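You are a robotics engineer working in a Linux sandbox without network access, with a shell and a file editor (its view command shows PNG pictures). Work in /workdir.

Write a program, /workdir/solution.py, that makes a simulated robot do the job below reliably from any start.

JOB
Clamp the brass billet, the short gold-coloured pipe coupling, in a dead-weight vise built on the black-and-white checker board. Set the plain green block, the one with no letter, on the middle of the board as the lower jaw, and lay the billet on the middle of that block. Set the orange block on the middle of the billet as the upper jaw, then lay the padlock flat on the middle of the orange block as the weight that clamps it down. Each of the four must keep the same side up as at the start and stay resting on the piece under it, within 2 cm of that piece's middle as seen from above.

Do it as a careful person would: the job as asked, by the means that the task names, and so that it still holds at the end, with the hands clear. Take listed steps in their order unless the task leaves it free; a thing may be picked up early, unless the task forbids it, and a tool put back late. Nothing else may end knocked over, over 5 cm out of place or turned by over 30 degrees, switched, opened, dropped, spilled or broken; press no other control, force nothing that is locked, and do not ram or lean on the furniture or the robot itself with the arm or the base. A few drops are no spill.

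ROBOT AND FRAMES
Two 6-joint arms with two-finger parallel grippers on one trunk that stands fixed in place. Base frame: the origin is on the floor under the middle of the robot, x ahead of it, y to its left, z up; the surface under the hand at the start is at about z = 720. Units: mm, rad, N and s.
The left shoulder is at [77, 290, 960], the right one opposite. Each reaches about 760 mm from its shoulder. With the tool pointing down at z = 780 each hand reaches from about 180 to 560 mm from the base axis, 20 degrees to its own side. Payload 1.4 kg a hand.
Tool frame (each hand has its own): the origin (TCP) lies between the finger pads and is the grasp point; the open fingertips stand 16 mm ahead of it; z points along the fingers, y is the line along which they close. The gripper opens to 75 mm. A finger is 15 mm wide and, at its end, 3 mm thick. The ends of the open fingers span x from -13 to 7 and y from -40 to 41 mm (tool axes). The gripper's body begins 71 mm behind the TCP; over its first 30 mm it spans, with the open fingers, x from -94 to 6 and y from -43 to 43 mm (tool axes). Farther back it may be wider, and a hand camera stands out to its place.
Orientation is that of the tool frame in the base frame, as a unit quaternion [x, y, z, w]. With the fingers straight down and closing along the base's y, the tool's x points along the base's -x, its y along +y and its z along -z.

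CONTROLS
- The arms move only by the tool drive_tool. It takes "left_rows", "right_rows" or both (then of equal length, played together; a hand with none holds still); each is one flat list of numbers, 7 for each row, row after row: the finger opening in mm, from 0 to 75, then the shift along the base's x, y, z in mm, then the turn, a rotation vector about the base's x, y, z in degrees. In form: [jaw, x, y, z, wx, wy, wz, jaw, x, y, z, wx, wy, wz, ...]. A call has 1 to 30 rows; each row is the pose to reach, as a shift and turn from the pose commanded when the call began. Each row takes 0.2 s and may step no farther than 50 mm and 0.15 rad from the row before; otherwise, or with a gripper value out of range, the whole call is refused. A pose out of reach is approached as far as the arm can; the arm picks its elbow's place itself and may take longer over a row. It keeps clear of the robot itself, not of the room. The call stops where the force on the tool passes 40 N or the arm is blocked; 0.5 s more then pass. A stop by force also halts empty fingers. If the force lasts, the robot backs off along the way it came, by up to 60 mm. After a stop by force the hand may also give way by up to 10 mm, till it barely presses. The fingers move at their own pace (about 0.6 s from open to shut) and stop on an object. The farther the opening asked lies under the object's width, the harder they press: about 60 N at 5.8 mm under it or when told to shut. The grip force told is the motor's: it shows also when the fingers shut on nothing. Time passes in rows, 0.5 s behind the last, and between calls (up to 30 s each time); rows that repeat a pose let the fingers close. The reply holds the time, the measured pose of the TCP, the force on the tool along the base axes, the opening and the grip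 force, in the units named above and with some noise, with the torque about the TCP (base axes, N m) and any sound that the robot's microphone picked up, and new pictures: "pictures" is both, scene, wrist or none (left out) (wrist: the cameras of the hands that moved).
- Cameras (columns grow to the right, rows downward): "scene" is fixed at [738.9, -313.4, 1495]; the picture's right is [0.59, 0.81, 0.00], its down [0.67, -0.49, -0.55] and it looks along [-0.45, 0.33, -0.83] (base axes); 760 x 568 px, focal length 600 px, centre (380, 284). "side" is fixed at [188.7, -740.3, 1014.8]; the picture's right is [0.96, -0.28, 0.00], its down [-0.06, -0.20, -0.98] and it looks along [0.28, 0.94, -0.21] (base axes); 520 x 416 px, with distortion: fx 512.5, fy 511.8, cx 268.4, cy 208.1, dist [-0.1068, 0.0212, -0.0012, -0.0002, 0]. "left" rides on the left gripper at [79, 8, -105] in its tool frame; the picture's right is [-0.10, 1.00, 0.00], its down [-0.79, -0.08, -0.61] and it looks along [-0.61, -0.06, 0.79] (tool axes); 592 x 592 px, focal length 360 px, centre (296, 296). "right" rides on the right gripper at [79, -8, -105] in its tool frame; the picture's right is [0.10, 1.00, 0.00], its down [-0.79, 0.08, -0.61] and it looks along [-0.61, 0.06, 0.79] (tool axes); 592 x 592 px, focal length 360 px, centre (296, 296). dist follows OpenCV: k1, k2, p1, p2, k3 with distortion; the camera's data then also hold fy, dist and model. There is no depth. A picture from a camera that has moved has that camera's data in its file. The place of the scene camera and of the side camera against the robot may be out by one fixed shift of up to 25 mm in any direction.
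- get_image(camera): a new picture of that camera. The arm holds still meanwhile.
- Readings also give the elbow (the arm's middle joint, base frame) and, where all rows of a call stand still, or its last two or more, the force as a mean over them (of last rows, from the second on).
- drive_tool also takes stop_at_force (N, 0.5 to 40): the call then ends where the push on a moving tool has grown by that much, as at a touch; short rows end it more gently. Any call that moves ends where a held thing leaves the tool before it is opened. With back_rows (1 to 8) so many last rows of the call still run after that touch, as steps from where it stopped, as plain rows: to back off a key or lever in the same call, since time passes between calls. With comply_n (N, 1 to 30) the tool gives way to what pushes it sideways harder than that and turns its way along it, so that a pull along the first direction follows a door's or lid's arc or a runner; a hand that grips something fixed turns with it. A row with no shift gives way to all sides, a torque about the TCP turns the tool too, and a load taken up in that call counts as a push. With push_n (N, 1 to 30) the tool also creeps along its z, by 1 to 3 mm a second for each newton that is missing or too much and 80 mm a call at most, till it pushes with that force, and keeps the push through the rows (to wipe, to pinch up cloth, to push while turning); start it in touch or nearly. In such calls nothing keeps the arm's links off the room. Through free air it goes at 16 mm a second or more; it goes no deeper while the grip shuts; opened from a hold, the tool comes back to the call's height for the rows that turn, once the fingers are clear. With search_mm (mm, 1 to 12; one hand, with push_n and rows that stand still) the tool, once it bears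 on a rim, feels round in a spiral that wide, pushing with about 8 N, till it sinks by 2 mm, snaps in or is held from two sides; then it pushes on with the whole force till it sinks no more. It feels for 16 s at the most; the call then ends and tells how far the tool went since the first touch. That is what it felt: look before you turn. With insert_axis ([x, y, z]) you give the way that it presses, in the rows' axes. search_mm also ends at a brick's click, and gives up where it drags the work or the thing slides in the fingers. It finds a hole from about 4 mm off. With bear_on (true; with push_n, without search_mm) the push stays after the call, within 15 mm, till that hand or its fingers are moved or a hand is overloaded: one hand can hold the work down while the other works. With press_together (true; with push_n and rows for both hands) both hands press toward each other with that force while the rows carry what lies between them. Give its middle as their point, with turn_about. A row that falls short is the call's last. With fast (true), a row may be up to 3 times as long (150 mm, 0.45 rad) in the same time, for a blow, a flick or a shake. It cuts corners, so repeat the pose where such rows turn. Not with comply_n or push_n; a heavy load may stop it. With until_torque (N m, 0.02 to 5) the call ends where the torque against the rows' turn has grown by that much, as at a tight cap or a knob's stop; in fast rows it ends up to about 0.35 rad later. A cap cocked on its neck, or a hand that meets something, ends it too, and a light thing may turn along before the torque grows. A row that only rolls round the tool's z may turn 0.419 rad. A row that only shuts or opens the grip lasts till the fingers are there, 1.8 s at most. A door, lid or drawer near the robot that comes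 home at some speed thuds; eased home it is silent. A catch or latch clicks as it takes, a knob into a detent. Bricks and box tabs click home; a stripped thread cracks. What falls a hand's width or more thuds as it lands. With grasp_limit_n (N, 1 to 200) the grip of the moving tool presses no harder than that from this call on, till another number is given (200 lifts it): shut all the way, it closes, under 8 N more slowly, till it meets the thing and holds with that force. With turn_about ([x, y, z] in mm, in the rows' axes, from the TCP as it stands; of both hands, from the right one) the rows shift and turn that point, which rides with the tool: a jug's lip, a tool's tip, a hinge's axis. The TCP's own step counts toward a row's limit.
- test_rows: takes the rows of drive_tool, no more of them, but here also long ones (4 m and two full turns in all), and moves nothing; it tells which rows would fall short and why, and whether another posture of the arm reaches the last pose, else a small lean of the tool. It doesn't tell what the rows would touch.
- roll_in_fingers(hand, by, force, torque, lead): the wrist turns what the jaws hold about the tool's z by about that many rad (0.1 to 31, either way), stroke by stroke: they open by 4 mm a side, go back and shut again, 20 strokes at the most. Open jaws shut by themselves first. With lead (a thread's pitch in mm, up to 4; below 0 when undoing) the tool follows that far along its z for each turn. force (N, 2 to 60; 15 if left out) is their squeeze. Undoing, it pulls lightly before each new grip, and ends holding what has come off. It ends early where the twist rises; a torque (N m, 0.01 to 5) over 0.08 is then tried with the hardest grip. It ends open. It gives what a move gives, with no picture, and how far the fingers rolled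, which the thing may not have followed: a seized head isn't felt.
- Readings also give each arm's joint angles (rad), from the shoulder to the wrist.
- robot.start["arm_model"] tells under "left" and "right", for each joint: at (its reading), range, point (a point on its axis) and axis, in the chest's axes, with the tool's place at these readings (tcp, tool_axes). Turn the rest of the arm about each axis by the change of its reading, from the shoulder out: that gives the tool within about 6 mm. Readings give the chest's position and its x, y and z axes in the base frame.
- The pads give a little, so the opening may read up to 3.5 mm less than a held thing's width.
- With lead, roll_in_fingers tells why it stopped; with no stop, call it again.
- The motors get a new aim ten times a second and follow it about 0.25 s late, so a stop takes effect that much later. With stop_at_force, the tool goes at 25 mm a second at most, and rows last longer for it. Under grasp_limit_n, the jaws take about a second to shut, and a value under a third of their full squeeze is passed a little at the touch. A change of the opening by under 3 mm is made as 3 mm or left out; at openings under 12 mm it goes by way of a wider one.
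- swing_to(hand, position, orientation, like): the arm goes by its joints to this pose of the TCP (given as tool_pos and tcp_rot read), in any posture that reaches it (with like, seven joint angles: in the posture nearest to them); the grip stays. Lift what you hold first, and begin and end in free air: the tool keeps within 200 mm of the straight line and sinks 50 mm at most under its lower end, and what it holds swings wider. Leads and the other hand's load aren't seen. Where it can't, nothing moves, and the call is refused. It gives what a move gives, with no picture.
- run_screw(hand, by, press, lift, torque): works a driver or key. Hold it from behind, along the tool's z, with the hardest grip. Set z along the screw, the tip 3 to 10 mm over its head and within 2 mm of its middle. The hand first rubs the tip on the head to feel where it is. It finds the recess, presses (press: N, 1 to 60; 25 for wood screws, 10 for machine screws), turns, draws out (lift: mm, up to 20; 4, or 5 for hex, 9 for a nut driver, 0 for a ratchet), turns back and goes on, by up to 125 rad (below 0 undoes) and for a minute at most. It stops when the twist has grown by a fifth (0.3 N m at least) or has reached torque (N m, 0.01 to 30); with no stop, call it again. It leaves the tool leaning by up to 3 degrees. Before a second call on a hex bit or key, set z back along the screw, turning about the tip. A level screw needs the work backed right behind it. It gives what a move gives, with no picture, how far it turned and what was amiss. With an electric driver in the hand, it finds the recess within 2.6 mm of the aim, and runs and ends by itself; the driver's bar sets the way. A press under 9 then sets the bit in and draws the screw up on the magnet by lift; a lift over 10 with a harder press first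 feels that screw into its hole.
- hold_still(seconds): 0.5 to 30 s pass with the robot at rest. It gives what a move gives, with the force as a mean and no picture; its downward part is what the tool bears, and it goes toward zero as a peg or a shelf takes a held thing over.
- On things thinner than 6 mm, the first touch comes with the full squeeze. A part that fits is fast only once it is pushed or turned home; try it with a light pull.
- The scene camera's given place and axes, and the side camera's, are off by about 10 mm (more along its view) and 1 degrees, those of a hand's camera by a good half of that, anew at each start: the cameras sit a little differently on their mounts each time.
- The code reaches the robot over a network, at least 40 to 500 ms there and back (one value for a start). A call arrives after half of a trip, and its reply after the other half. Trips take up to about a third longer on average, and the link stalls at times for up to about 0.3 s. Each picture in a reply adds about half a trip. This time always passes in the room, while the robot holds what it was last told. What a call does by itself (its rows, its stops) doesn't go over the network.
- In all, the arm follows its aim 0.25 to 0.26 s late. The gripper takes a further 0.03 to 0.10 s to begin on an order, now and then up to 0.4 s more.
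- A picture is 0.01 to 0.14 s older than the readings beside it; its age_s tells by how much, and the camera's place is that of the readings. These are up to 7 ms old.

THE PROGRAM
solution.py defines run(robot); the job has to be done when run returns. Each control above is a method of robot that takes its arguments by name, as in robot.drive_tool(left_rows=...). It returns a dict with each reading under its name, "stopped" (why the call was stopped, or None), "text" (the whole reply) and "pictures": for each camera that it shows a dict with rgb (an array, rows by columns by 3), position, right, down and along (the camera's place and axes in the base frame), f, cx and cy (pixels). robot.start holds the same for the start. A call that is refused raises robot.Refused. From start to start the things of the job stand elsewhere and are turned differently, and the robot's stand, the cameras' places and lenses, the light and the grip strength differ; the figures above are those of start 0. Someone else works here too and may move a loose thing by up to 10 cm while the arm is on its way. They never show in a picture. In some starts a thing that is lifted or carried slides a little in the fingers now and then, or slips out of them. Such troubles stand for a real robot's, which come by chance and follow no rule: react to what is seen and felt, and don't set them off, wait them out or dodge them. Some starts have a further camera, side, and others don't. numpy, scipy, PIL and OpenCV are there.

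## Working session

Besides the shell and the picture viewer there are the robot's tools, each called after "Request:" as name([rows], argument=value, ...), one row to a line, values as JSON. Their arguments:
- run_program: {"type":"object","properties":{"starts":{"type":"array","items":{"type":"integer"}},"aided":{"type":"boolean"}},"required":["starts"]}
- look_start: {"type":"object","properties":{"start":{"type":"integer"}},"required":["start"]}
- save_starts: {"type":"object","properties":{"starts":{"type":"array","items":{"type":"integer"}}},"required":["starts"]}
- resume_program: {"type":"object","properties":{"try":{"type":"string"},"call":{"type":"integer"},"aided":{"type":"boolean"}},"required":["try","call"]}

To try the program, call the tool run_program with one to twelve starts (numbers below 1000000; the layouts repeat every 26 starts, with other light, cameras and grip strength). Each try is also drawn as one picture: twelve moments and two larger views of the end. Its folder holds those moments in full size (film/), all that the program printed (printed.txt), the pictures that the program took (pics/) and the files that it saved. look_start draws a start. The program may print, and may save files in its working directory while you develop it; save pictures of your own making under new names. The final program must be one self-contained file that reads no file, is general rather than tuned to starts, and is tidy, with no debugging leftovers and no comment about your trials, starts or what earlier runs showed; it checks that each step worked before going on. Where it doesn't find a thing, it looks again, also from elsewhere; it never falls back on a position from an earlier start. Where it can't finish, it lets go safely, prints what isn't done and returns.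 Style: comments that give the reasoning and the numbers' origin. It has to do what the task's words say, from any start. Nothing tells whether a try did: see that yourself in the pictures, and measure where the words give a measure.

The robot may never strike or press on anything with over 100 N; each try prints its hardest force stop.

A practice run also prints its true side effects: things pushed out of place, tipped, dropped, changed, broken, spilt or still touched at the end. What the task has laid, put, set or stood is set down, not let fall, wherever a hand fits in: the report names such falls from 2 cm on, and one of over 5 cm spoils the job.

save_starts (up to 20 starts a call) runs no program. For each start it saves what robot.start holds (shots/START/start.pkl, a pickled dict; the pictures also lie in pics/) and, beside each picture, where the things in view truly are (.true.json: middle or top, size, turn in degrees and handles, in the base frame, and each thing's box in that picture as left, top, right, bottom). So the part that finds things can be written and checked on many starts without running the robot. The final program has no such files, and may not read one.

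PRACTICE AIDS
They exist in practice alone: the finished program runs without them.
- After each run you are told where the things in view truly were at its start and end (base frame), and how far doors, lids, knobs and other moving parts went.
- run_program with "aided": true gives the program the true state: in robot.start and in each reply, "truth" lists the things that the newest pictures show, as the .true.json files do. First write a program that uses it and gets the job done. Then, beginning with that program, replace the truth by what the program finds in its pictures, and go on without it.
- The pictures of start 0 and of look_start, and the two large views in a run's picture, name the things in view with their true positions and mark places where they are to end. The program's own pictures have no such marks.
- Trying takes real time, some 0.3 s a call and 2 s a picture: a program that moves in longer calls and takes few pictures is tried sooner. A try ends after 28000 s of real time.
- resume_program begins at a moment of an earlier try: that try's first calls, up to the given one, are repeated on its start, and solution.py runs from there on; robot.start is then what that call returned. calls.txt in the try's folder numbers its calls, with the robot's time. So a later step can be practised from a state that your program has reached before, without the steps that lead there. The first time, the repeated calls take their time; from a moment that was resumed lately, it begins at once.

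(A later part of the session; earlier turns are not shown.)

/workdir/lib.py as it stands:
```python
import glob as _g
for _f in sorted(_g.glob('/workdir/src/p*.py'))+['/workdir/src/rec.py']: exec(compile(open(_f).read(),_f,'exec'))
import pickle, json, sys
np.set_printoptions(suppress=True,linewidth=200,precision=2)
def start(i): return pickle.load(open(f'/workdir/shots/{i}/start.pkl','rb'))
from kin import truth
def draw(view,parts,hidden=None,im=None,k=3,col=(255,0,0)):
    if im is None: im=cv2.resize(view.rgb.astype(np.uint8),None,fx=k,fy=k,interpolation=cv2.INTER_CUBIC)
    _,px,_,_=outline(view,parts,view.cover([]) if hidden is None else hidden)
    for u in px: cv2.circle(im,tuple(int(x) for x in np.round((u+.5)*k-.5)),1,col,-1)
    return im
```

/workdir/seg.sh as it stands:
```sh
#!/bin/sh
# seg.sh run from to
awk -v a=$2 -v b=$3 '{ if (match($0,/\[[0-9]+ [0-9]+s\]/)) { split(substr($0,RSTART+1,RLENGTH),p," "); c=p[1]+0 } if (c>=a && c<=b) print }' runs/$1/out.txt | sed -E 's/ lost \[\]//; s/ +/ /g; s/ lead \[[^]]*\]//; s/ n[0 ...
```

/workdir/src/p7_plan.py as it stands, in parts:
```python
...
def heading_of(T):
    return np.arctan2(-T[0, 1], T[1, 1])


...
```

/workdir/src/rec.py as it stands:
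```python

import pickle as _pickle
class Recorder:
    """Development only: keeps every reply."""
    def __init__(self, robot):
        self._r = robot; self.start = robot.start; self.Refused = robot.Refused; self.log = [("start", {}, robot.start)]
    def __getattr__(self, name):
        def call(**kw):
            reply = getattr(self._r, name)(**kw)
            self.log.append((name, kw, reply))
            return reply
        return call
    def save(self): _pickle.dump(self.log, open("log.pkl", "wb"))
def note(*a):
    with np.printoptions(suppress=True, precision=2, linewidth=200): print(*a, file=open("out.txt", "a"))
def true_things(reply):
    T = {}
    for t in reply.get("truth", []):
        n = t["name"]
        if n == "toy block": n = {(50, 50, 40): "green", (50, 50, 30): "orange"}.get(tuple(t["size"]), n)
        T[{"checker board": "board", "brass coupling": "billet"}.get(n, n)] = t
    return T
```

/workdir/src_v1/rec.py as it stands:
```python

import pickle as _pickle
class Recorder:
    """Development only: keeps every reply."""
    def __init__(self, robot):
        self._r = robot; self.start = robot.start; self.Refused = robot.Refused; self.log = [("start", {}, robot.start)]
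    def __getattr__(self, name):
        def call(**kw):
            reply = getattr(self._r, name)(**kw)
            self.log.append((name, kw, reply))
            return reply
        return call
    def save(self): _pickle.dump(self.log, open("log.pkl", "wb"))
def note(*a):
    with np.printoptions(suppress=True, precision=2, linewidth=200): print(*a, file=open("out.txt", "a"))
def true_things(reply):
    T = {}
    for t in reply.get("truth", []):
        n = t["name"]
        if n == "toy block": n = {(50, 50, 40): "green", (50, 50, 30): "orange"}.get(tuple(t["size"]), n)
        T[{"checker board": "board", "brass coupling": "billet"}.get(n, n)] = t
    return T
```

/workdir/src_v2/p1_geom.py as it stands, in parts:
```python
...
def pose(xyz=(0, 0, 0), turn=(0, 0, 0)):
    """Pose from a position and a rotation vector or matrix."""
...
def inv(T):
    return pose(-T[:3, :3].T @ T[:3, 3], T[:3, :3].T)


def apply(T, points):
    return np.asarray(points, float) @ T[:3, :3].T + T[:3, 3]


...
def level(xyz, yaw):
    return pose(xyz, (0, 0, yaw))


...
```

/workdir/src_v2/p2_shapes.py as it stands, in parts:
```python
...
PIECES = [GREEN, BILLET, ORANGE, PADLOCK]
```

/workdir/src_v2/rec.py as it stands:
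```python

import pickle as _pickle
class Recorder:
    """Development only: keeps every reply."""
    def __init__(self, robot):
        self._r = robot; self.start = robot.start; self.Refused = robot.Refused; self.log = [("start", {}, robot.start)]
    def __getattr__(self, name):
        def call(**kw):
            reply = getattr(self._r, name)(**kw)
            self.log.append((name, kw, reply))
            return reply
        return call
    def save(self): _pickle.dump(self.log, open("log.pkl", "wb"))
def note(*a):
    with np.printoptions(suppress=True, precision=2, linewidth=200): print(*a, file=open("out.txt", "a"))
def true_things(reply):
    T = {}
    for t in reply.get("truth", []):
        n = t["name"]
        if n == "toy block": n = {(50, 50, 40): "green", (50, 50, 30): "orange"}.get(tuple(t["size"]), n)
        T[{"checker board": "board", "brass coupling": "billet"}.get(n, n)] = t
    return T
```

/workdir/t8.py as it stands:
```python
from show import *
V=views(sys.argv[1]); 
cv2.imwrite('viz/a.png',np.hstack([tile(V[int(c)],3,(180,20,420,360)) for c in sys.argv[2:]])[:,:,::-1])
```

```bash
cd /workdir && for s in 46 39 49 40 48; do echo == $s; grep -E "TAKE|PUT|TROUBLE|LOCATE|SET DOWN|RELEASE|cpu|Trace" runs/014_start$s/out.txt | cut -c1-150 | head -32; done
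```

```text
== 46
[37 89s] TAKE green block right heading 24 tilt 20 short 0 open 75.0 [439.6 49.4 739.6 23.6 0.0 0.0]
[47 109s] PUT green block
[53 122s] RELEASE
[56 129s] TAKE billet right heading -1 tilt 20 short 0 open 75.0 [436.9 -57.7 732.0 178.9 -0.0 0.2]
[68 148s] PUT billet
[74 158s] RELEASE
[77 163s] TAKE orange block left heading -32 tilt 45 short 12.5 open 75.0 [600.5 52.8 732.5 -31.9 0.0 -0.1]
[88 188s] PUT orange block
[94 198s] RELEASE
[97 204s] TAKE padlock right heading 0 tilt 20 short 0 open 75.0 [383.6 -290.3 727.6 -0.2 0.0 -0.0]
[108 227s] PUT padlock
[116 241s] RELEASE
[119 246s] LOCATE padlock
[162 365s] TROUBLE the padlock is not to be seen lying right side up | None
[165 368s] LOCATE padlock
[209 493s] TROUBLE the padlock is not to be seen lying right side up | None
[212 496s] LOCATE padlock
[256 621s] TROUBLE the padlock is not to be seen lying right side up | None
cpu 58.964686153
== 39
[37 103s] TAKE green block right heading 44 tilt 25 short 0 open 75.0 [405.7 93.9 739.6 43.9 0.1 -0.0]
[47 126s] PUT green block
[55 145s] RELEASE
[58 152s] TAKE billet right heading 1 tilt 25 short 0 open 75.0 [445.5 -65.1 733.4 0.7 -0.0 -0.1]
[68 173s] PUT billet
[74 184s] RELEASE
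[77 191s] TAKE orange block left heading -44 tilt 40 short 0 open 75.0 [573.5 62.3 734.5 45.5 0.0 0.0]
[88 218s] PUT orange block
[90 224s] TROUBLE what should bear the orange block is not where it was | None
[92 227s] PUT orange block
[98 236s] RELEASE
[101 243s] TAKE padlock right heading 0 tilt 25 short 0 open 75.0 [385.9 -194.8 727.5 0.1 0.0 0.0]
[112 270s] PUT padlock
[120 285s] RELEASE
[123 292s] LOCATE padlock
[166 422s] TROUBLE the padlock is not to be seen lying right side up | None
[169 426s] LOCATE orange block
[213 564s] TROUBLE the orange block is not to be seen lying right side up | None
[216 567s] LOCATE orange block
[257 695s] TAKE orange block right heading -25 tilt 25 short 0 open 75.0 [430.3 -196.9 735.0 65.1 -0.0 -0.0]
[260 704s] TROUBLE the orange block is not where it was | None
[264 710s] TAKE orange block right heading -25 tilt 25 short 0 open 75.0 [430.3 -196.9 735.0 65.1 -0.0 -0.0]
[267 716s] TROUBLE the orange block is not where it was | None
[271 723s] TAKE orange block right heading -25 tilt 25 short 0 open 75.0 [430.3 -196.9 735.0 65.1 -0.0 -0.0]
[274 729s] TROUBLE the orange block is not where it was | None
[278 735s] TAKE orange block right heading -25 tilt 25 short 0 open 75.0 [430.3 -196.9 735.0 65.1 -0.0 -0.0]
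[281 742s] TROUBLE the orange block is not where it was | None
[285 748s] TAKE orange block right heading -25 tilt 25 short 0 open 75.0 [430.3 -196.9 735.0 65.1 -0.0 -0.0]
[288 755s] TROUBLE the orange block is not where it was | None
cpu 68.587189387
== 49
[37 102s] TAKE green block right heading 2 tilt 20 short 0 open 75.0 [366.5 57.6 739.5 2.4 -0.0 -0.1]
[47 124s] PUT green block
[55 141s] RELEASE
[58 148s] TAKE billet right heading 2 tilt 20 short 0 open 66 [353.1 -123.0 733.4 2.1 -0.0 -0.2]
[68 167s] PUT billet
[74 178s] RELEASE
[77 184s] TAKE orange block right heading 18 tilt 25 short 0 open 75.0 [452.5 86.0 733.2 18.1 0.0 -0.1]
[87 204s] PUT orange block
[93 216s] RELEASE
[96 223s] LOCATE orange block
[139 351s] TROUBLE the orange block is not to be seen lying right side up | None
[142 354s] LOCATE orange block
[186 488s] TROUBLE the orange block is not to be seen lying right side up | None
[189 492s] LOCATE orange block
[233 626s] TROUBLE the orange block is not to be seen lying right side up | None
cpu 55.135906477
== 40
[37 104s] TAKE green block left heading -33 tilt 35 short 0 open 75.0 [419.2 137.4 739.6 -33.4 0.2 -0.0]
[50 136s] PUT green block
[58 153s] RELEASE
[61 160s] TAKE billet left heading 1 tilt 30 short 0 open 75.0 [390.6 34.2 733.1 1.5 0.0 -0.1]
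[71 182s] PUT billet
[77 194s] RELEASE
[80 200s] TAKE orange block left heading -26 tilt 35 short 0 open 64 [575.8 152.1 734.4 -25.6 -0.1 -0.0]
[90 219s] PUT orange block
[98 233s] RELEASE
[101 240s] TAKE padlock left heading 2 tilt 30 short 0 open 75.0 [392.3 -61.8 727.3 1.8 0.1 0.1]
[111 262s] PUT padlock
[113 269s] TROUBLE a pose is out of reach | None
[115 272s] PUT padlock
[115 272s] TROUBLE the padlock cannot be set down as it is held | None
[117 275s] PUT padlock
[117 275s] TROUBLE the padlock cannot be set down as it is held | None
[118 276s] TROUBLE a pose is out of reach | None
[118 276s] SET DOWN padlock [array([571., 151., 720.])]
[127 293s] RELEASE
[130 300s] TAKE padlock left heading -15 tilt 40 short 0 open 54 [573.0 150.0 727.0 -14.9 -0.2 0.1]
[144 325s] PUT padlock
[154 343s] RELEASE
[157 349s] LOCATE padlock
cpu 42.822311041999995
== 48
[37 100s] TAKE green block right heading 20 tilt 30 short 0 open 75.0 [451.6 113.5 739.6 20.1 0.1 -0.1]
[47 123s] PUT green block
[55 141s] RELEASE
[58 148s] TAKE billet right heading -1 tilt 35 short 0 open 75.0 [518.3 28.9 732.8 -1.3 -0.3 -0.3]
[68 168s] PUT billet
[74 179s] RELEASE
[77 185s] TAKE orange block left heading 0 tilt 35 short 0 open 75.0 [586.7 116.2 735.4 -0.1 -0.2 -0.1]
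[88 215s] SET DOWN orange block [array([ 478., -119.,  720.])]
[98 234s] RELEASE
[101 240s] TAKE orange block right heading -45 tilt 30 short 0 open 75.0 [478.7 -121.8 734.3 -44.6 0.4 -0.3]
[114 272s] PUT orange block
[122 288s] RELEASE
[125 294s] TAKE padlock right heading -1 tilt 35 short 0 open 75.0 [460.5 -201.1 726.5 -0.8 -0.2 0.1]
[135 313s] PUT padlock
[141 325s] RELEASE
[144 331s] LOCATE padlock
cpu 42.957167291
```

```bash
cd /workdir && ./seg.sh 014_start46 106 122; echo; ./seg.sh 014_start39 110 126; echo;  ./seg.sh 014_start49 85 99; python3 t8.py 014_start46 112 114 116 119; cp viz/a.png viz/b.png; python3 t8.py 014_start39 116 118 120 123;  cp viz/a.png viz/c.png; python3 t8.py 014_start49 89 91 93 96
```

```text
 [107 226s] follow to [ 384.1 -291.2 753.2] miss [-1.9 0.1 -1.7 0. 0.5 -0. ] F [0.7, -0.1, -5.2]
[108 227s] look tool [ 382.1 -291.1 751.5] open 39.5 seen [] stack 3
 held padlock in hand [ 0.9 -0.3 15.9] pose [386.7 -291.4 736.2 -0.6 -2.8 -0.0] fit (0.69, 0.9, 46) TRUE [[402.0, -289.0, 739.0], 0]
[108 227s] PUT padlock
 [109 233s] follow to [ 554.7 -155.4 871.8] miss [-2. 0.9 -2.1 -0. 0.4 -0.1] F [-9.1, -2.8, -3.2]
[110 233s] look tool [ 552.3 -153.8 869.7] open 39.5 seen ['green', 'orange'] stack 3
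 held padlock in hand [ 0.9 -0.4 15.9] pose [555.9 -153.2 854.3 15.1 0.4 0.1] fit (0.86, 0.86, 1) TRUE [[571.0, -147.0, 858.0], 4]
 offset [-0.7 -1.3 21.6] board False true [ 4. 2. 46.] yaw -74.0 
 [111 235s] follow to [ 552.9 -152.6 853.5] miss [-2.6 -0.5 -5.7 -0.3 0.8 0.2] F [-3.7, -1.6, -1.6]
[112 236s] look tool [ 550.3 -153.1 847.8] open 39.5 seen ['green', 'orange'] stack 3
 held padlock in hand [ 0.9 -0.1 15.9] pose [553.8 -152.3 832.4 15.2 0.7 0.3] fit (0.9, 0.9, 1) TRUE [[569.0, -147.0, 836.0], 4]
 offset [-3.3 -0.2 -0.5] board False true [ 2. 2. 24.] yaw -74.0 
 [113 238s] follow to [ 553.4 -153. 855.3] miss [-0.6 1. -2.4 0. 0. 0.2] F [-1.3, -0.3, -3.1]
[114 238s] look tool [ 552.9 -152. 852.9] open 39.5 seen ['green', 'orange'] stack 3
 held padlock in hand [ 0.9 -0.2 15.9] pose [556.6 -151.2 837.4 15.2 0.0 0.0] fit (0.89, 0.89, 1) TRUE [[572.0, -146.0, 840.0], 4]
 offset [-0.5 0.6 4. ] board False true [ 5. 3. 28.] yaw -74.0 
 [115 240s] follow to [ 552.9 -152. 847.9] miss [ 0.9 -0.1 -1.1 0.1 -0.1 -0.1] F [6.4, 1.5, 0.6]
[116 241s] look tool [ 553.8 -152.1 846.7] open 39.5 seen ['green', 'orange'] stack 3
 held padlock in hand [ 0.9 -0.1 15.8] pose [557.5 -151.1 831.4 15.1 -0.0 -0.1] fit (0.89, 0.89, 1) TRUE [[572.0, -146.0, 835.0], 3]
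 offset [-0. 0.6 -2.1] board False true [ 4. 3. 23.] yaw -75.0 
[116 241s] RELEASE
 [118 246s] follow to [ 531.8 -158.2 919.7] miss [ 0.5 -0.1 1.4 0.3 -0.1 -0.1] F [0.4, -0.2, -2.0]
[119 246s] look tool [ 532.4 -158.4 921.2] open 74.9 seen ['green', 'orange'] lost ['padlock'] stack 3
[119 246s] LOCATE padlock
 [120 249s] follow to [ 516.5 -157.3 957.8] miss [ 1. -0.7 0.9 -0.1 -0.1 -0.3] F [5.1, 0.9, 0.7]
[121 250s] look tool [ 517.6 -158.1 958.7] open 74.9 seen ['green', 'orange'] lost ['padlock'] stack 3
 [122 253s] follow to [ 510.1 -190.9 949.3] miss [ 1.4 0.3 3.5 -0.1 -0.6 0. ] F [1.3, 0.9, -0.5]

 [111 269s] follow to [ 387.1 -195.7 752.9] miss [-1.3 -0.7 -1.6 -0.1 0.4 -0. ] F [0.7, 0.1, -4.3]
[112 270s] look tool [ 385.9 -196.4 751.3] open 39.4 seen [] stack 3
 held padlock in hand [ 1.6 -0.3 15.9] pose [391.2 -196.7 736.2 -0.2 -3.0 -0.0] fit (0.58, 0.98, 46) TRUE [[399.0, -199.0, 740.0], 0]
[112 270s] PUT padlock
 [113 276s] follow to [556.1 -79.6 870. ] miss [-2.3 -0.7 -2.4 -0.1 0.2 -0. ] F [-8.6, -2.9, -2.5]
[114 277s] look tool [553.9 -80.2 867.6] open 39.4 seen ['green', 'orange'] stack 3
 held padlock in hand [ 1.6 -0.6 15.9] pose [558.0 -78.4 852.3 30.1 0.2 0.1] fit (0.87, 0.87, 1) TRUE [[564.0, -80.0, 854.0], 4]
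 offset [-0.3 -3.2 17.5] board False true [ 8. 0. 42.] yaw -60.0 
 [115 279s] follow to [554.1 -76.9 854.5] miss [-2.3 -0.5 -3.4 -0.2 0.9 0.3] F [1.4, -0.6, 0.1]
[116 280s] look tool [551.7 -77.4 851. ] open 39.4 seen ['green', 'orange'] stack 3
 held padlock in hand [ 1.6 -0.4 15.9] pose [555.6 -75.5 835.6 30.3 0.9 0.2] fit (0.88, 0.88, 1) TRUE [[562.0, -77.0, 838.0], 5]
 offset [-3.1 -0.5 1.6] board False true [ 6. 3. 26.] yaw -60.0 
 [117 281s] follow to [554.5 -76.9 856.3] miss [-1.3 -1.5 -1.2 -0.4 0.5 -0.2] F [-4.2, -2.2, -0.9]
[118 282s] look tool [553. -77.8 855.2] open 39.4 seen ['green', 'orange'] stack 3
 held padlock in hand [ 1.6 -0.5 15.9] pose [557.0 -76.1 839.8 29.8 0.4 0.3] fit (0.87, 0.87, 1) TRUE [[563.0, -77.0, 841.0], 4]
 offset [-2. -0.6 5.2] board False true [ 7. 3. 29.] yaw -60.0 
 [119 284s] follow to [553. -77.8 849. ] miss [ 0.5 0.3 -0.7 0.2 -0.2 -0.1] F [4.6, 1.8, 0.2]
[120 285s] look tool [553.5 -77.6 848.2] open 39.4 seen ['green', 'orange'] stack 3
 held padlock in hand [ 1.6 -0.4 15.8] pose [557.6 -75.7 832.9 29.7 0.3 0.0] fit (0.89, 0.89, 1) TRUE [[564.0, -77.0, 835.0], 4]
 offset [-1.3 -0.3 -1.8] board False true [ 7. 3. 23.] yaw -61.0 
[120 285s] RELEASE
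 [122 291s] follow to [529.6 -91.6 917.4] miss [ 2.6 0.2 2.9 0.1 -0.8 -0.1] F [5.9, 2.0, 0.4]
[123 292s] look tool [532.2 -91.5 920.4] open 75.0 seen [] lost ['padlock'] stack 3
[123 292s] LOCATE padlock
 [124 295s] follow to [520.2 -81.9 952.6] miss [ 0.5 0.9 3.4 0.1 -0.5 0.1] F [-0.4, -0.6, -1.9]
[125 296s] look tool [520.7 -81. 956.1] open 75.0 seen ['billet'] lost ['orange', 'padlock'] stack 2
 [126 299s] follow to [ 516.6 -116. 944.5] miss [ 1.9 -0. 1.9 0.2 -0.2 -0.1] F [2.8, 1.5, -0.1]

 [86 203s] follow to [452.3 86.9 758.2] miss [-0.4 -0.3 -2.3 -0.2 0.2 -0. ] F [1.3, 1.9, -2.1]
[87 204s] look tool [452. 86.6 756. ] open 49.0 seen [] stack 2
 held orange in hand [ 1.9 -0.3 11.7] pose [455.3 87.4 744.6 18.7 -3.6 -1.6] fit (0.73, 0.81, 46) TRUE [[452.0, 72.0, 747.0], 0]
[87 204s] PUT orange block
 [88 209s] follow to [524.5 -73.9 841.9] miss [-0.7 -1.1 -0.1 -0.3 -0.1 -0.2] F [0.1, 1.1, 1.7]
[89 210s] look tool [523.7 -75. 841.6] open 49.0 seen ['green', 'billet'] stack 2
 held orange in hand [ 1.9 -0.2 11.7] pose [526.1 -74.0 830.1 29.7 -0.1 0.3] fit (0.81, 0.81, 46) TRUE [[517.0, -91.0, 833.0], 4]
 offset [ 0.4 -0.2 18. ] board False true [-4. -1. 49.] yaw 117.0 
 [90 212s] follow to [523.3 -74.8 828.1] miss [-0.3 -0.8 0.4 -0.3 -0.1 -0.2] F [-0.7, 0.0, 0.7]
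[91 213s] look tool [522.9 -75.6 828.4] open 49.0 seen ['green', 'billet'] stack 2
 held orange in hand [ 1.9 -0.2 11.7] pose [525.3 -74.6 816.8 29.9 -0.1 0.3] fit (0.81, 0.82, 46) TRUE [[517.0, -92.0, 820.0], 4]
 offset [-0.2 -0.7 4.4] board False true [-4. -2. 36.] yaw 117.0 
 [92 215s] follow to [522.9 -75.6 823. ] miss [-0.4 -0.1 -0.5 0. -0. -0. ] F [0.7, 0.0, 1.3]
[93 216s] look tool [522.6 -75.7 822.4] open 49.0 seen ['green'] stack 2
 held orange in hand [ 1.9 -0.2 11.6] pose [524.9 -74.7 810.9 30.0 -0.1 0.4] fit (0.82, 0.83, 46) TRUE [[516.0, -92.0, 814.0], 4]
 offset [-1. -1.1 -1.1] board False true [-5. -2. 30.] yaw 117.0 
[93 216s] RELEASE
 [95 222s] follow to [498. -88.9 891.5] miss [-1.7 -0.9 -3. -0.2 0.7 -0.1] F [2.8, 1.6, -0.9]
[96 223s] look tool [496.3 -89.8 888.4] open 75.0 seen ['green', 'billet'] lost ['orange'] stack 2
[96 223s] LOCATE orange block
 [97 226s] follow to [480.1 -81.9 936.9] miss [-1.5 -1. -3. -0.4 0.6 0.1] F [2.0, -0.2, -1.8]
[98 227s] look tool [478.6 -82.8 933.9] open 75.0 seen ['green', 'billet'] lost ['orange'] stack 2
 [99 230s] follow to [ 477.9 -120.7 927.4] miss [ 3. 0.6 2.4 0.2 -0.5 -0.1] F [4.8, 1.3, 0.0]
```

View /workdir/viz/b.png

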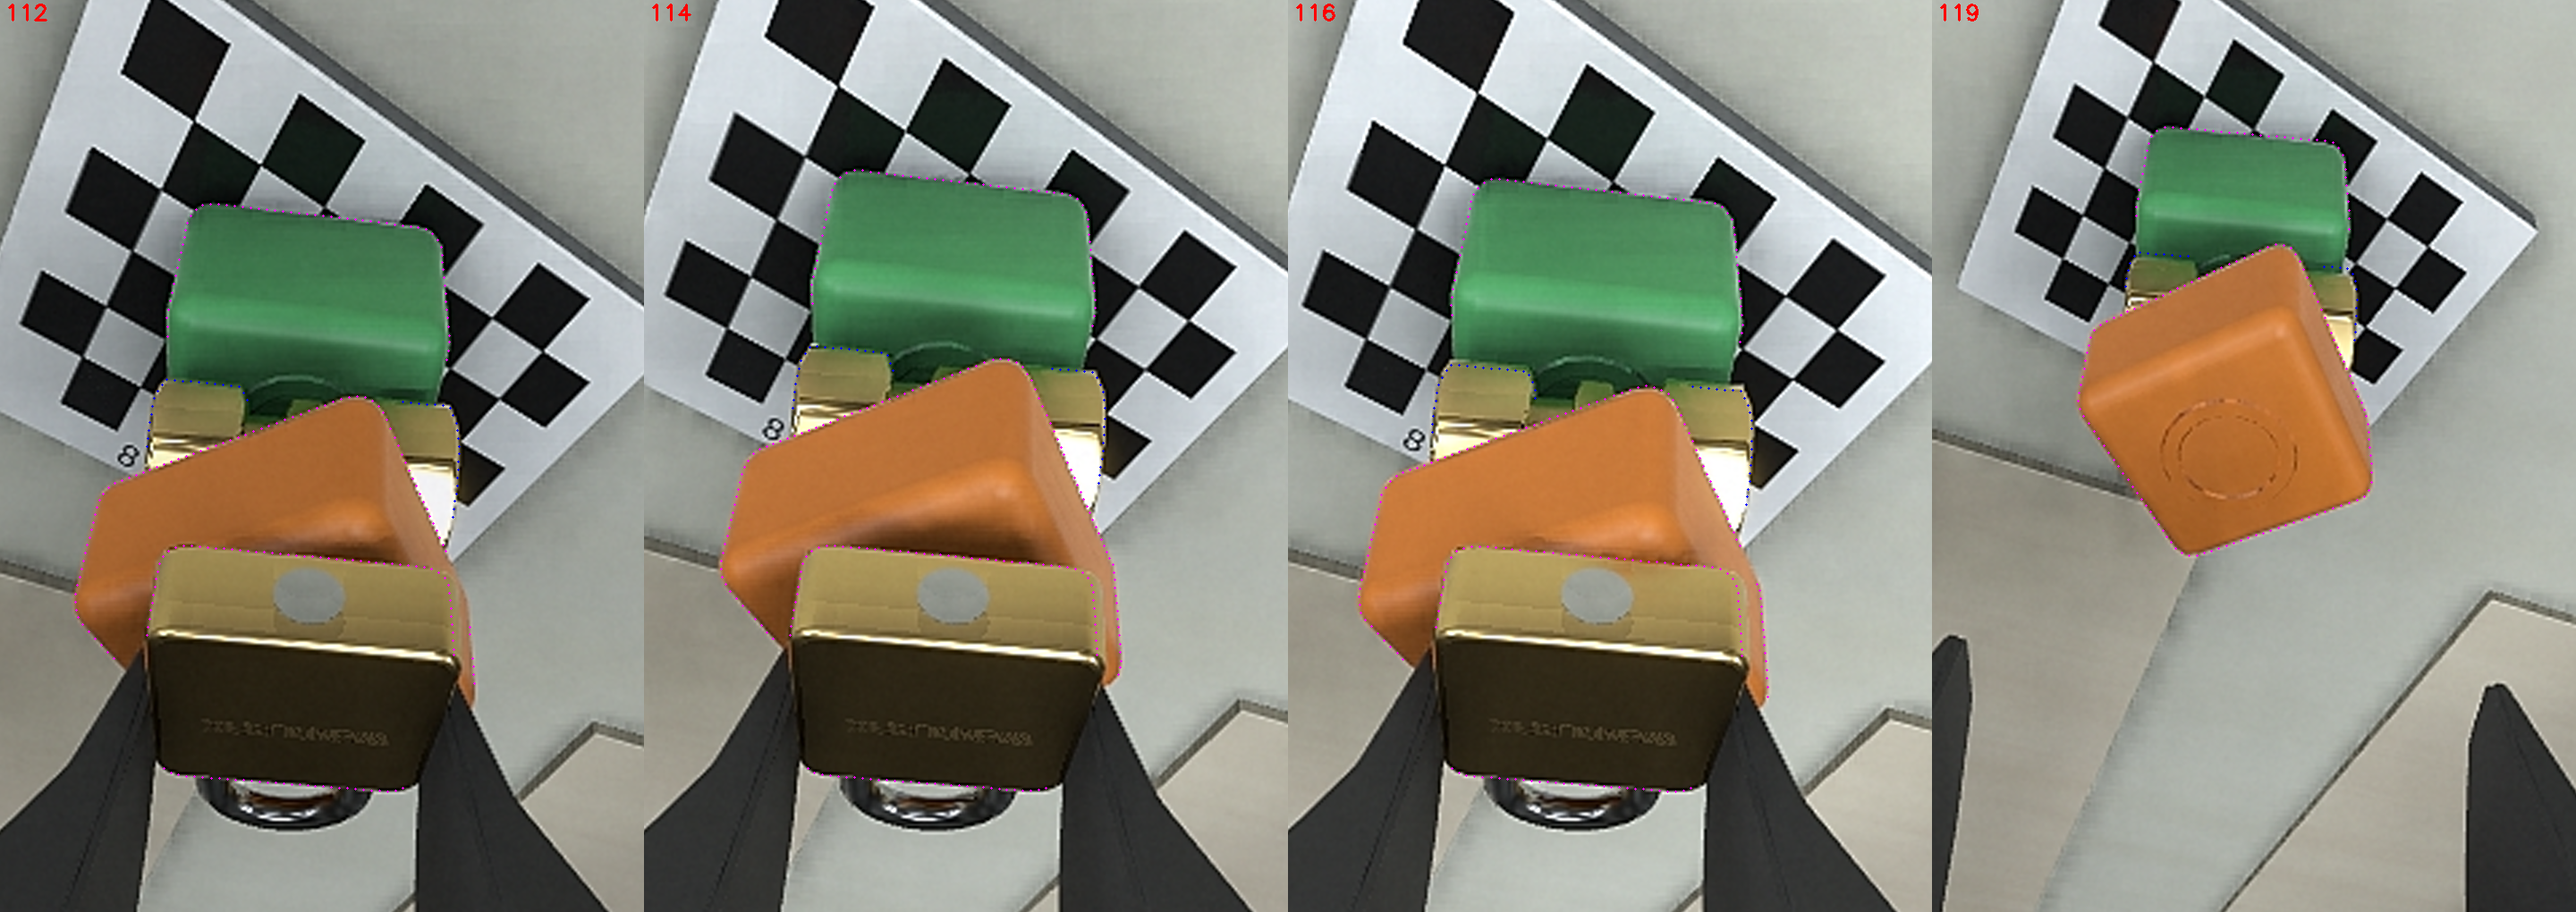

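View /workdir/viz/a.png

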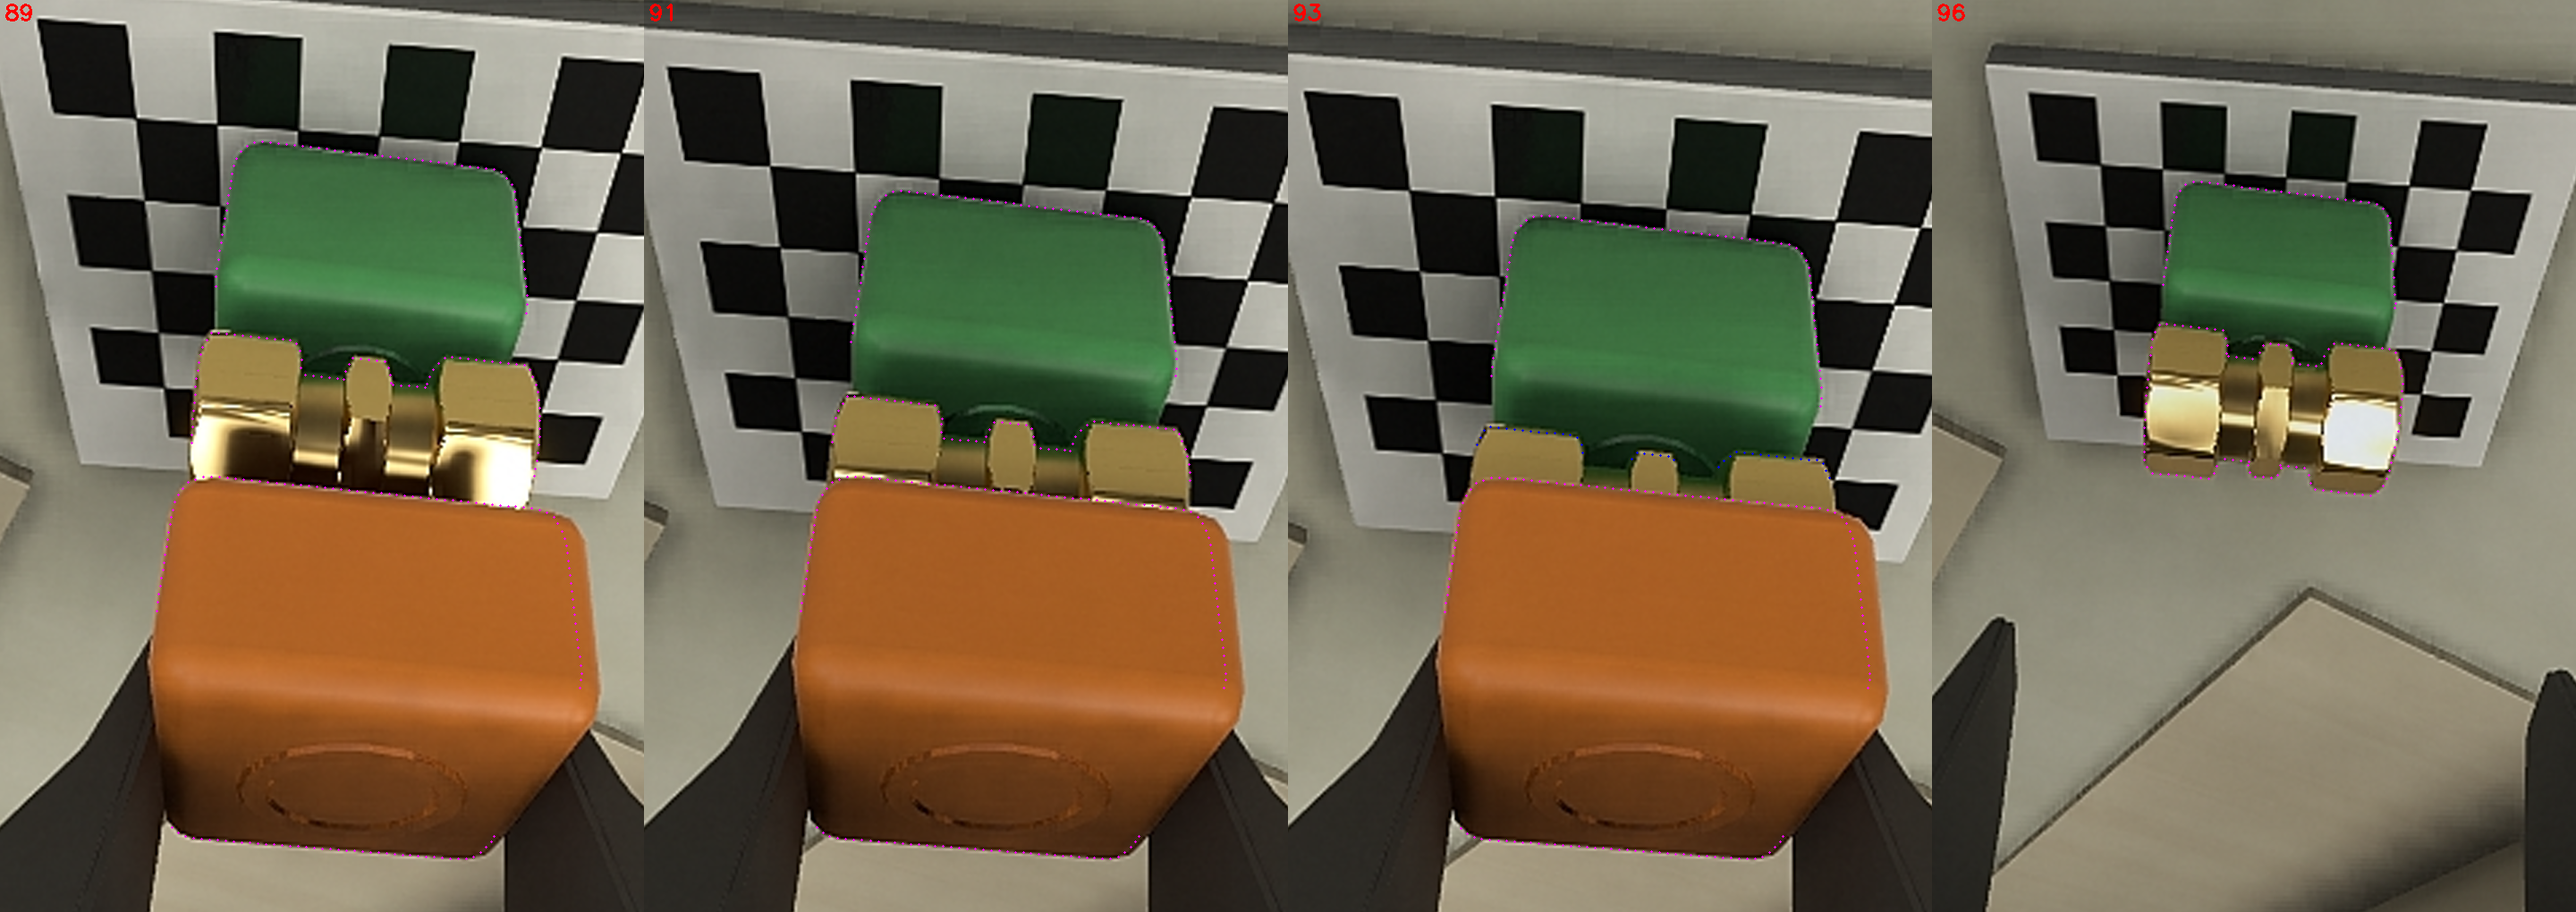

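```bash
cd /workdir && python3 - <<'EOF'
from lib import *
for run,a,b in (('014_start46',103,120),('014_start39',107,125),('014_start49',82,97)):
    L=pickle.load(open(f'runs/{run}/log.pkl','rb')); print(run)
    for i in range(a,b):
        n,kw,r=L[i]; t=true_things(r); nm='orange' if '49' in run else 'padlock'
        rows=np.array(kw['right_rows']).reshape(-1,7)
        snd=[l for l in r['text'].split('\n') if 'sound' in l.lower() or 'heard' in l.lower()]
        print(i,r['t'],'jaw',rows[:,0][:7],'open',r['right_opening'],'grip',r['right_finger_force'],'F',r['right_wrist_force'],r['right_tool_pos'],snd,[t.get(nm,{}).get(k) for k in('centre','tilt','yaw')] if r.get('pictures') else '')
print(L[94][2]['text'])
EOF
```

```text
014_start46
103 219.9 jaw [75.] open 74.9 grip 0.1 F [-2.3, -0.5, 1.5] [385.2, -290.4, 766.1] [] [[405.0, -289.0, 727.0], 0, -90.0]
104 222.0 jaw [75. 75. 75. 75. 75. 75. 75.] open 74.9 grip 0.1 F [-2.0, 1.5, 1.6] [393.9, -289.3, 741.7] [] 
105 222.7 jaw [75.] open 74.9 grip 0.1 F [-1.6, -0.6, 1.4] [393.9, -289.3, 741.8] [] [[405.0, -289.0, 727.0], 0, -90.0]
106 224.7 jaw [46. 40.  0.  0.  0.  0.] open 39.5 grip 57.8 F [-2.0, 0.9, 1.9] [395.2, -289.1, 742.4] [] 
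107 226.3 jaw [0. 0. 0. 0. 0.] open 39.5 grip 57.4 F [0.7, -0.1, -5.2] [393.2, -288.9, 755.6] [] 
108 227.1 jaw [0.] open 39.5 grip 57.2 F [1.2, 1.3, -3.7] [393.2, -288.9, 755.5] [] [[402.0, -289.0, 739.0], 0, -90.0]
109 232.7 jaw [0. 0. 0. 0. 0. 0. 0.] open 39.5 grip 57.4 F [-9.1, -2.8, -3.2] [561.1, -143.9, 875.3] [] 
110 233.4 jaw [0.] open 39.5 grip 57.3 F [-7.9, -2.4, -2.3] [560.7, -143.1, 875.4] [] [[571.0, -147.0, 858.0], 4, -74.0]
111 235.3 jaw [0. 0. 0. 0. 0. 0.] open 39.5 grip 57.5 F [-3.7, -1.6, -1.6] [558.8, -142.2, 853.3] [] 
112 236.0 jaw [0.] open 39.5 grip 57.2 F [-1.4, -0.9, -1.6] [558.8, -142.2, 853.4] [] [[569.0, -147.0, 836.0], 4, -74.0]
113 237.7 jaw [0. 0. 0. 0. 0.] open 39.5 grip 57.5 F [-1.3, -0.3, -3.1] [562.1, -143.9, 858.6] [] 
114 238.5 jaw [0.] open 39.5 grip 57.6 F [-2.6, -1.5, -3.8] [562.2, -143.9, 858.6] [] [[572.0, -146.0, 840.0], 4, -74.0]
115 239.9 jaw [0. 0. 0. 0.] open 39.5 grip 56.9 F [6.4, 1.5, 0.6] [563.2, -144.0, 852.5] [] 
116 240.8 jaw [0.] open 39.5 grip 57.6 F [5.2, 2.0, 0.7] [563.2, -144.0, 852.5] [] [[572.0, -146.0, 835.0], 3, -75.0]
117 242.8 jaw [43.5 43.5 75.  75.  75. ] open 74.9 grip 0.1 F [-0.6, 0.3, 0.2] [562.3, -144.0, 853.7] ['heard: thud, thud'] 
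118 245.6 jaw [75. 75. 75. 75. 75. 75. 75.] open 74.9 grip 0.0 F [0.4, -0.2, -2.0] [541.0, -150.2, 926.5] [] 
119 246.3 jaw [75.] open 74.9 grip 0.0 F [0.7, 0.4, -3.0] [541.1, -150.2, 926.6] [] [[450.0, -8.0, 7.0], 0, 74.0]
014_start39
107 261.2 jaw [75.] open 75.0 grip 0.0 F [-3.1, -0.1, 1.9] [377.5, -197.8, 759.6] [] [[400.0, -198.0, 727.0], 0, -90.0]
108 263.5 jaw [75. 75. 75. 75. 75. 75. 75.] open 75.0 grip 0.0 F [-3.4, -0.6, 2.4] [387.5, -198.0, 738.2] [] 
109 264.5 jaw [75.] open 75.0 grip 0.1 F [-2.9, -1.4, 2.3] [387.6, -198.0, 738.2] [] [[400.0, -198.0, 727.0], 0, -90.0]
110 266.9 jaw [46. 40.  0.  0.  0.  0.] open 39.4 grip 56.3 F [-2.4, -0.8, 2.6] [389.3, -197.7, 738.2] [] 
111 268.7 jaw [0. 0. 0. 0. 0.] open 39.4 grip 55.9 F [0.7, 0.1, -4.3] [388.0, -198.5, 751.7] [] 
112 269.6 jaw [0.] open 39.4 grip 56.4 F [-0.4, 0.4, -3.9] [388.0, -198.5, 751.7] [] [[399.0, -199.0, 740.0], 0, -90.0]
113 275.6 jaw [0. 0. 0. 0. 0. 0. 0.] open 39.4 grip 56.2 F [-8.6, -2.9, -2.5] [555.2, -82.5, 867.8] [] 
114 276.6 jaw [0.] open 39.4 grip 55.8 F [-7.2, -3.1, -2.4] [555.2, -82.4, 867.8] [] [[564.0, -80.0, 854.0], 4, -60.0]
115 278.6 jaw [0. 0. 0. 0. 0.] open 39.4 grip 56.0 F [1.4, -0.6, 0.1] [553.1, -79.4, 851.3] [] 
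116 279.6 jaw [0.] open 39.4 grip 55.4 F [0.8, -0.2, 1.1] [553.0, -79.4, 851.2] [] [[562.0, -77.0, 838.0], 5, -60.0]
117 281.4 jaw [0. 0. 0. 0.] open 39.4 grip 55.5 F [-4.2, -2.2, -0.9] [554.7, -80.8, 855.3] [] 
118 282.4 jaw [0.] open 39.4 grip 56.4 F [2.2, 0.7, -1.1] [554.4, -80.2, 855.4] [] [[563.0, -77.0, 841.0], 4, -60.0]
119 284.2 jaw [0. 0. 0. 0.] open 39.4 grip 56.5 F [4.6, 1.8, 0.2] [554.9, -79.8, 848.5] [] 
120 285.2 jaw [0.] open 39.4 grip 56.1 F [5.3, 1.7, 0.8] [554.9, -79.8, 848.4] [] [[564.0, -77.0, 835.0], 4, -61.0]
121 288.0 jaw [43.4 43.4 75.  75.  75. ] open 75.0 grip 0.0 F [0.3, -0.6, -0.5] [555.1, -80.3, 847.9] ['heard: thud'] 
122 291.0 jaw [75. 75. 75. 75. 75. 75. 75.] open 75.0 grip 0.0 F [5.9, 2.0, 0.4] [535.0, -97.0, 920.7] [] 
123 292.0 jaw [75.] open 75.0 grip 0.1 F [5.0, 3.5, -0.5] [535.0, -97.0, 920.8] [] [[314.0, -155.0, 7.0], 0, -146.0]
124 294.6 jaw [75. 75. 75. 75. 75. 75. 75.] open 75.0 grip 0.1 F [-0.4, -0.6, -1.9] [522.1, -83.5, 956.5] [] 
014_start49
82 194.8 jaw [75.] open 75.0 grip 0.0 F [-5.1, -3.3, 0.4] [439.4, 57.7, 781.2] [] [[453.0, 70.0, 735.0], 0, 106.0]
83 197.4 jaw [75. 75. 75. 75. 75. 75. 75.] open 75.0 grip 0.0 F [-4.1, -3.4, 0.7] [454.0, 63.3, 741.4] [] 
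84 198.4 jaw [75.] open 75.0 grip 0.0 F [-4.7, -3.8, 0.5] [454.1, 63.4, 741.4] [] [[453.0, 70.0, 735.0], 0, 106.0]
85 201.0 jaw [56. 50.  0.  0.  0.  0.] open 49.0 grip 55.7 F [3.0, 2.9, 1.0] [456.8, 65.9, 741.1] [] 
86 202.8 jaw [0. 0. 0. 0. 0.] open 49.0 grip 55.8 F [1.3, 1.9, -2.1] [456.5, 65.5, 753.8] [] 
87 203.7 jaw [0.] open 49.0 grip 55.7 F [1.5, 1.2, -2.9] [456.6, 65.5, 753.9] [] [[452.0, 72.0, 747.0], 0, 106.0]
88 209.1 jaw [0. 0. 0. 0. 0. 0. 0.] open 49.0 grip 56.0 F [0.1, 1.1, 1.7] [520.9, -95.4, 838.2] [] 
89 210.0 jaw [0.] open 49.0 grip 55.6 F [-0.3, 0.5, 1.4] [520.8, -95.4, 838.1] [] [[517.0, -91.0, 833.0], 4, 117.0]
90 212.3 jaw [0. 0. 0. 0. 0.] open 49.0 grip 55.8 F [-0.7, 0.0, 0.7] [520.1, -96.4, 825.0] [] 
91 213.2 jaw [0.] open 49.0 grip 55.5 F [-0.6, -0.7, 1.0] [520.1, -96.5, 824.9] [] [[517.0, -92.0, 820.0], 4, 117.0]
92 215.2 jaw [0. 0. 0. 0.] open 49.0 grip 55.4 F [0.7, 0.0, 1.3] [519.6, -96.4, 819.0] [] 
93 216.1 jaw [0.] open 49.0 grip 56.0 F [0.3, 0.8, 1.4] [519.6, -96.4, 818.9] [] [[516.0, -92.0, 814.0], 4, 117.0]
94 219.2 jaw [53. 53. 75. 75. 75.] open 75.0 grip 0.0 F [-2.4, -0.9, 0.9] [519.1, -96.4, 818.2] ['heard: thud'] 
95 222.2 jaw [75. 75. 75. 75. 75. 75. 75.] open 75.0 grip 0.1 F [2.8, 1.6, -0.9] [493.2, -109.9, 884.9] [] 
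96 223.2 jaw [75.] open 75.0 grip 0.1 F [2.4, 1.4, -1.4] [493.2, -109.9, 884.8] [] [[-42.0, -344.0, 25.0], 90, -43.0]
t: 219.2
left_tool_pos: [252.2, 375.1, 962.2]
left_tcp_rot: [0.033, 0.993, 0.007, 0.11]
left_wrist_force: [0.3, -0.1, 0.7]
left_mean force: [0.57, -0.09, 0.1]
left_torque: [0.04, 0.05, 0.03]
left_opening: 75.0
left_finger_force: 0.1
left_joint angles: [-0.344, -0.295, 0.0, 2.131, 1.096, 1.503, -0.401]
left_elbow: [6.0, 281.0, 1212.9]
right_tool_pos: [519.1, -96.4, 818.2]
right_tcp_rot: [-0.247, 0.955, 0.056, 0.157]
right_wrist_force: [-2.4, -0.9, 0.9]
right_mean force: [-2.99, -1.14, 0.56]
right_torque: [0.03, 0.04, 0.01]
right_opening: 75.0
right_finger_force: 0.0
right_joint angles: [0.405, 0.88, 0.0, 1.208, 0.726, 1.506, -0.093]
right_elbow: [265.0, -212.1, 1128.1]
right joints allow a turn about the tool's z of: [2.094, -1.92]
chest position: [0.0, 0.1, 960.0]
chest axes: [[1.0, 0.0, 0.0], [0.0, 1.0, 0.0], [0.0, 0.0, 1.0]]
heard: thud
```

View /workdir/runs/014_start39/film.png

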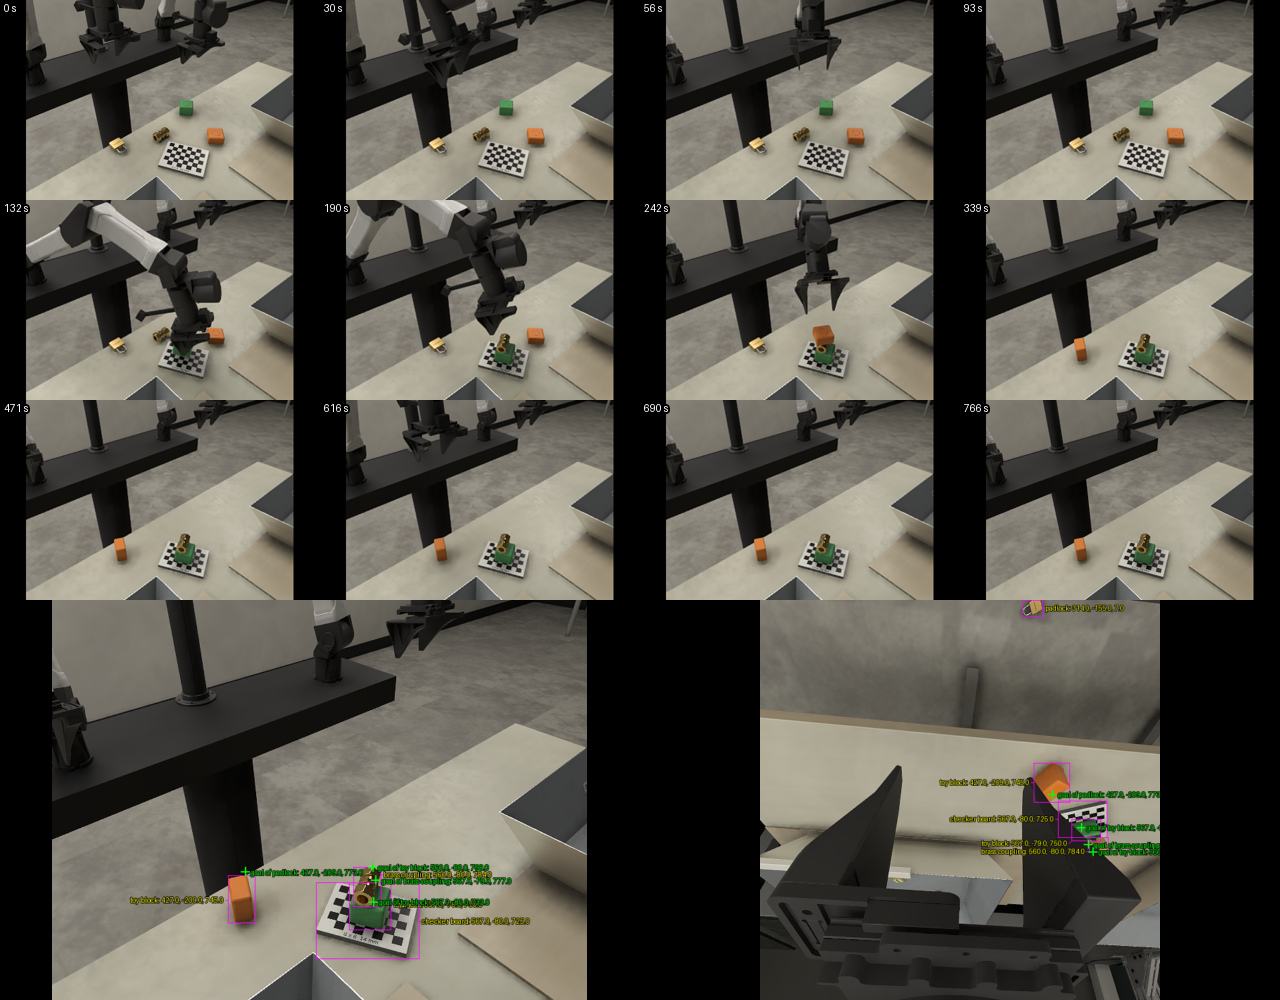

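```bash
cd /workdir && grep -n "in_hand = \|in_hand\[" src_v1/p8_job.py src_v2/p8_job.py; cat > h7.py <<'EOF'
"""Collect take episodes."""
from show import *
import glob
P_={p.name:p for p in PIECES}
def reading(rep,side): return pose(rep[side+'_tool_pos'],Rotation.from_quat(rep[side+'_tcp_rot']).as_matrix())
E=[]
for run in sorted(r.split('/')[1] for r in glob.glob('runs/01[1-4]_*')):
    L=pickle.load(open(f'runs/{run}/log.pkl','rb')); K=pickle.load(open(f'runs/{run}/looks.pkl','rb'))
    for i,k in enumerate(K):
        if k['held'] and not K[i-1]['held']:
            p=K[i-1]; side=k['side']; c=p['call']
            closed=p['tool']@inv(reading(L[c][2],side))@reading(L[c+1][2],side)
            looks=[]
            for j in range(i,len(K)):
                if K[j]['held']!=k['held']: break
                q=dict(K[j]); rep=L[q['call']][2]; q['pic']=rep['pictures'][side]; q['truth']=true_things(rep); looks.append(q)
            q=dict(p); q['pic']=L[c][2]['pictures'][side]; q['truth']=true_things(L[c][2])
            E.append(dict(run=run,piece=k['held'],before=q,closed=closed,looks=looks))
pickle.dump(E,open('episodes.pkl','wb')); print(len(E))
for e in E:
    d=apply(inv(level(e['before']['tool'][:3,3],heading_of(e['before']['tool']))),e['closed'][:3,3]); e['d']=d
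for n in P_:
    A=np.array([e['d'] for e in E if e['piece']==n]); print(n,len(A),A.mean(0),A.std(0),np.abs(A).max(0))
EOF
python3 h7.py; ls -la episodes.pkl
```

```text
src_v1/p8_job.py:9:        self.held, self.in_hand = None, None  # the piece in its fingers, and that piece's pose in the tool frame
src_v1/p8_job.py:38:            self.in_hand = inv(tool) @ result.T
src_v1/p8_job.py:147:        self.held, self.in_hand = piece, inv(goal) @ level(T[:3, 3], yaw_of(T))
src_v2/p8_job.py:10:        self.in_hand = None    # that piece's pose in the tool frame,
src_v2/p8_job.py:163:        self.in_hand = self.as_taken = inv(goal) @ level(T[:3, 3], yaw_of(T))
184
green block 52 [ 1.4  -0.1   0.14] [1.06 0.51 0.43] [3.86 1.25 1.18]
billet 50 [ 0.63  0.03 -0.06] [1.06 0.86 0.57] [3.   2.24 1.78]
orange block 41 [ 0.92 -0.15  0.08] [1.13 0.76 0.86] [3.59 2.45 2.83]
padlock 41 [1.03 0.21 0.13] [0.77 0.38 0.43] [2.58 1.05 1.06]
-rw-r--r-- 1 agent agent 972470865 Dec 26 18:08 episodes.pkl
```

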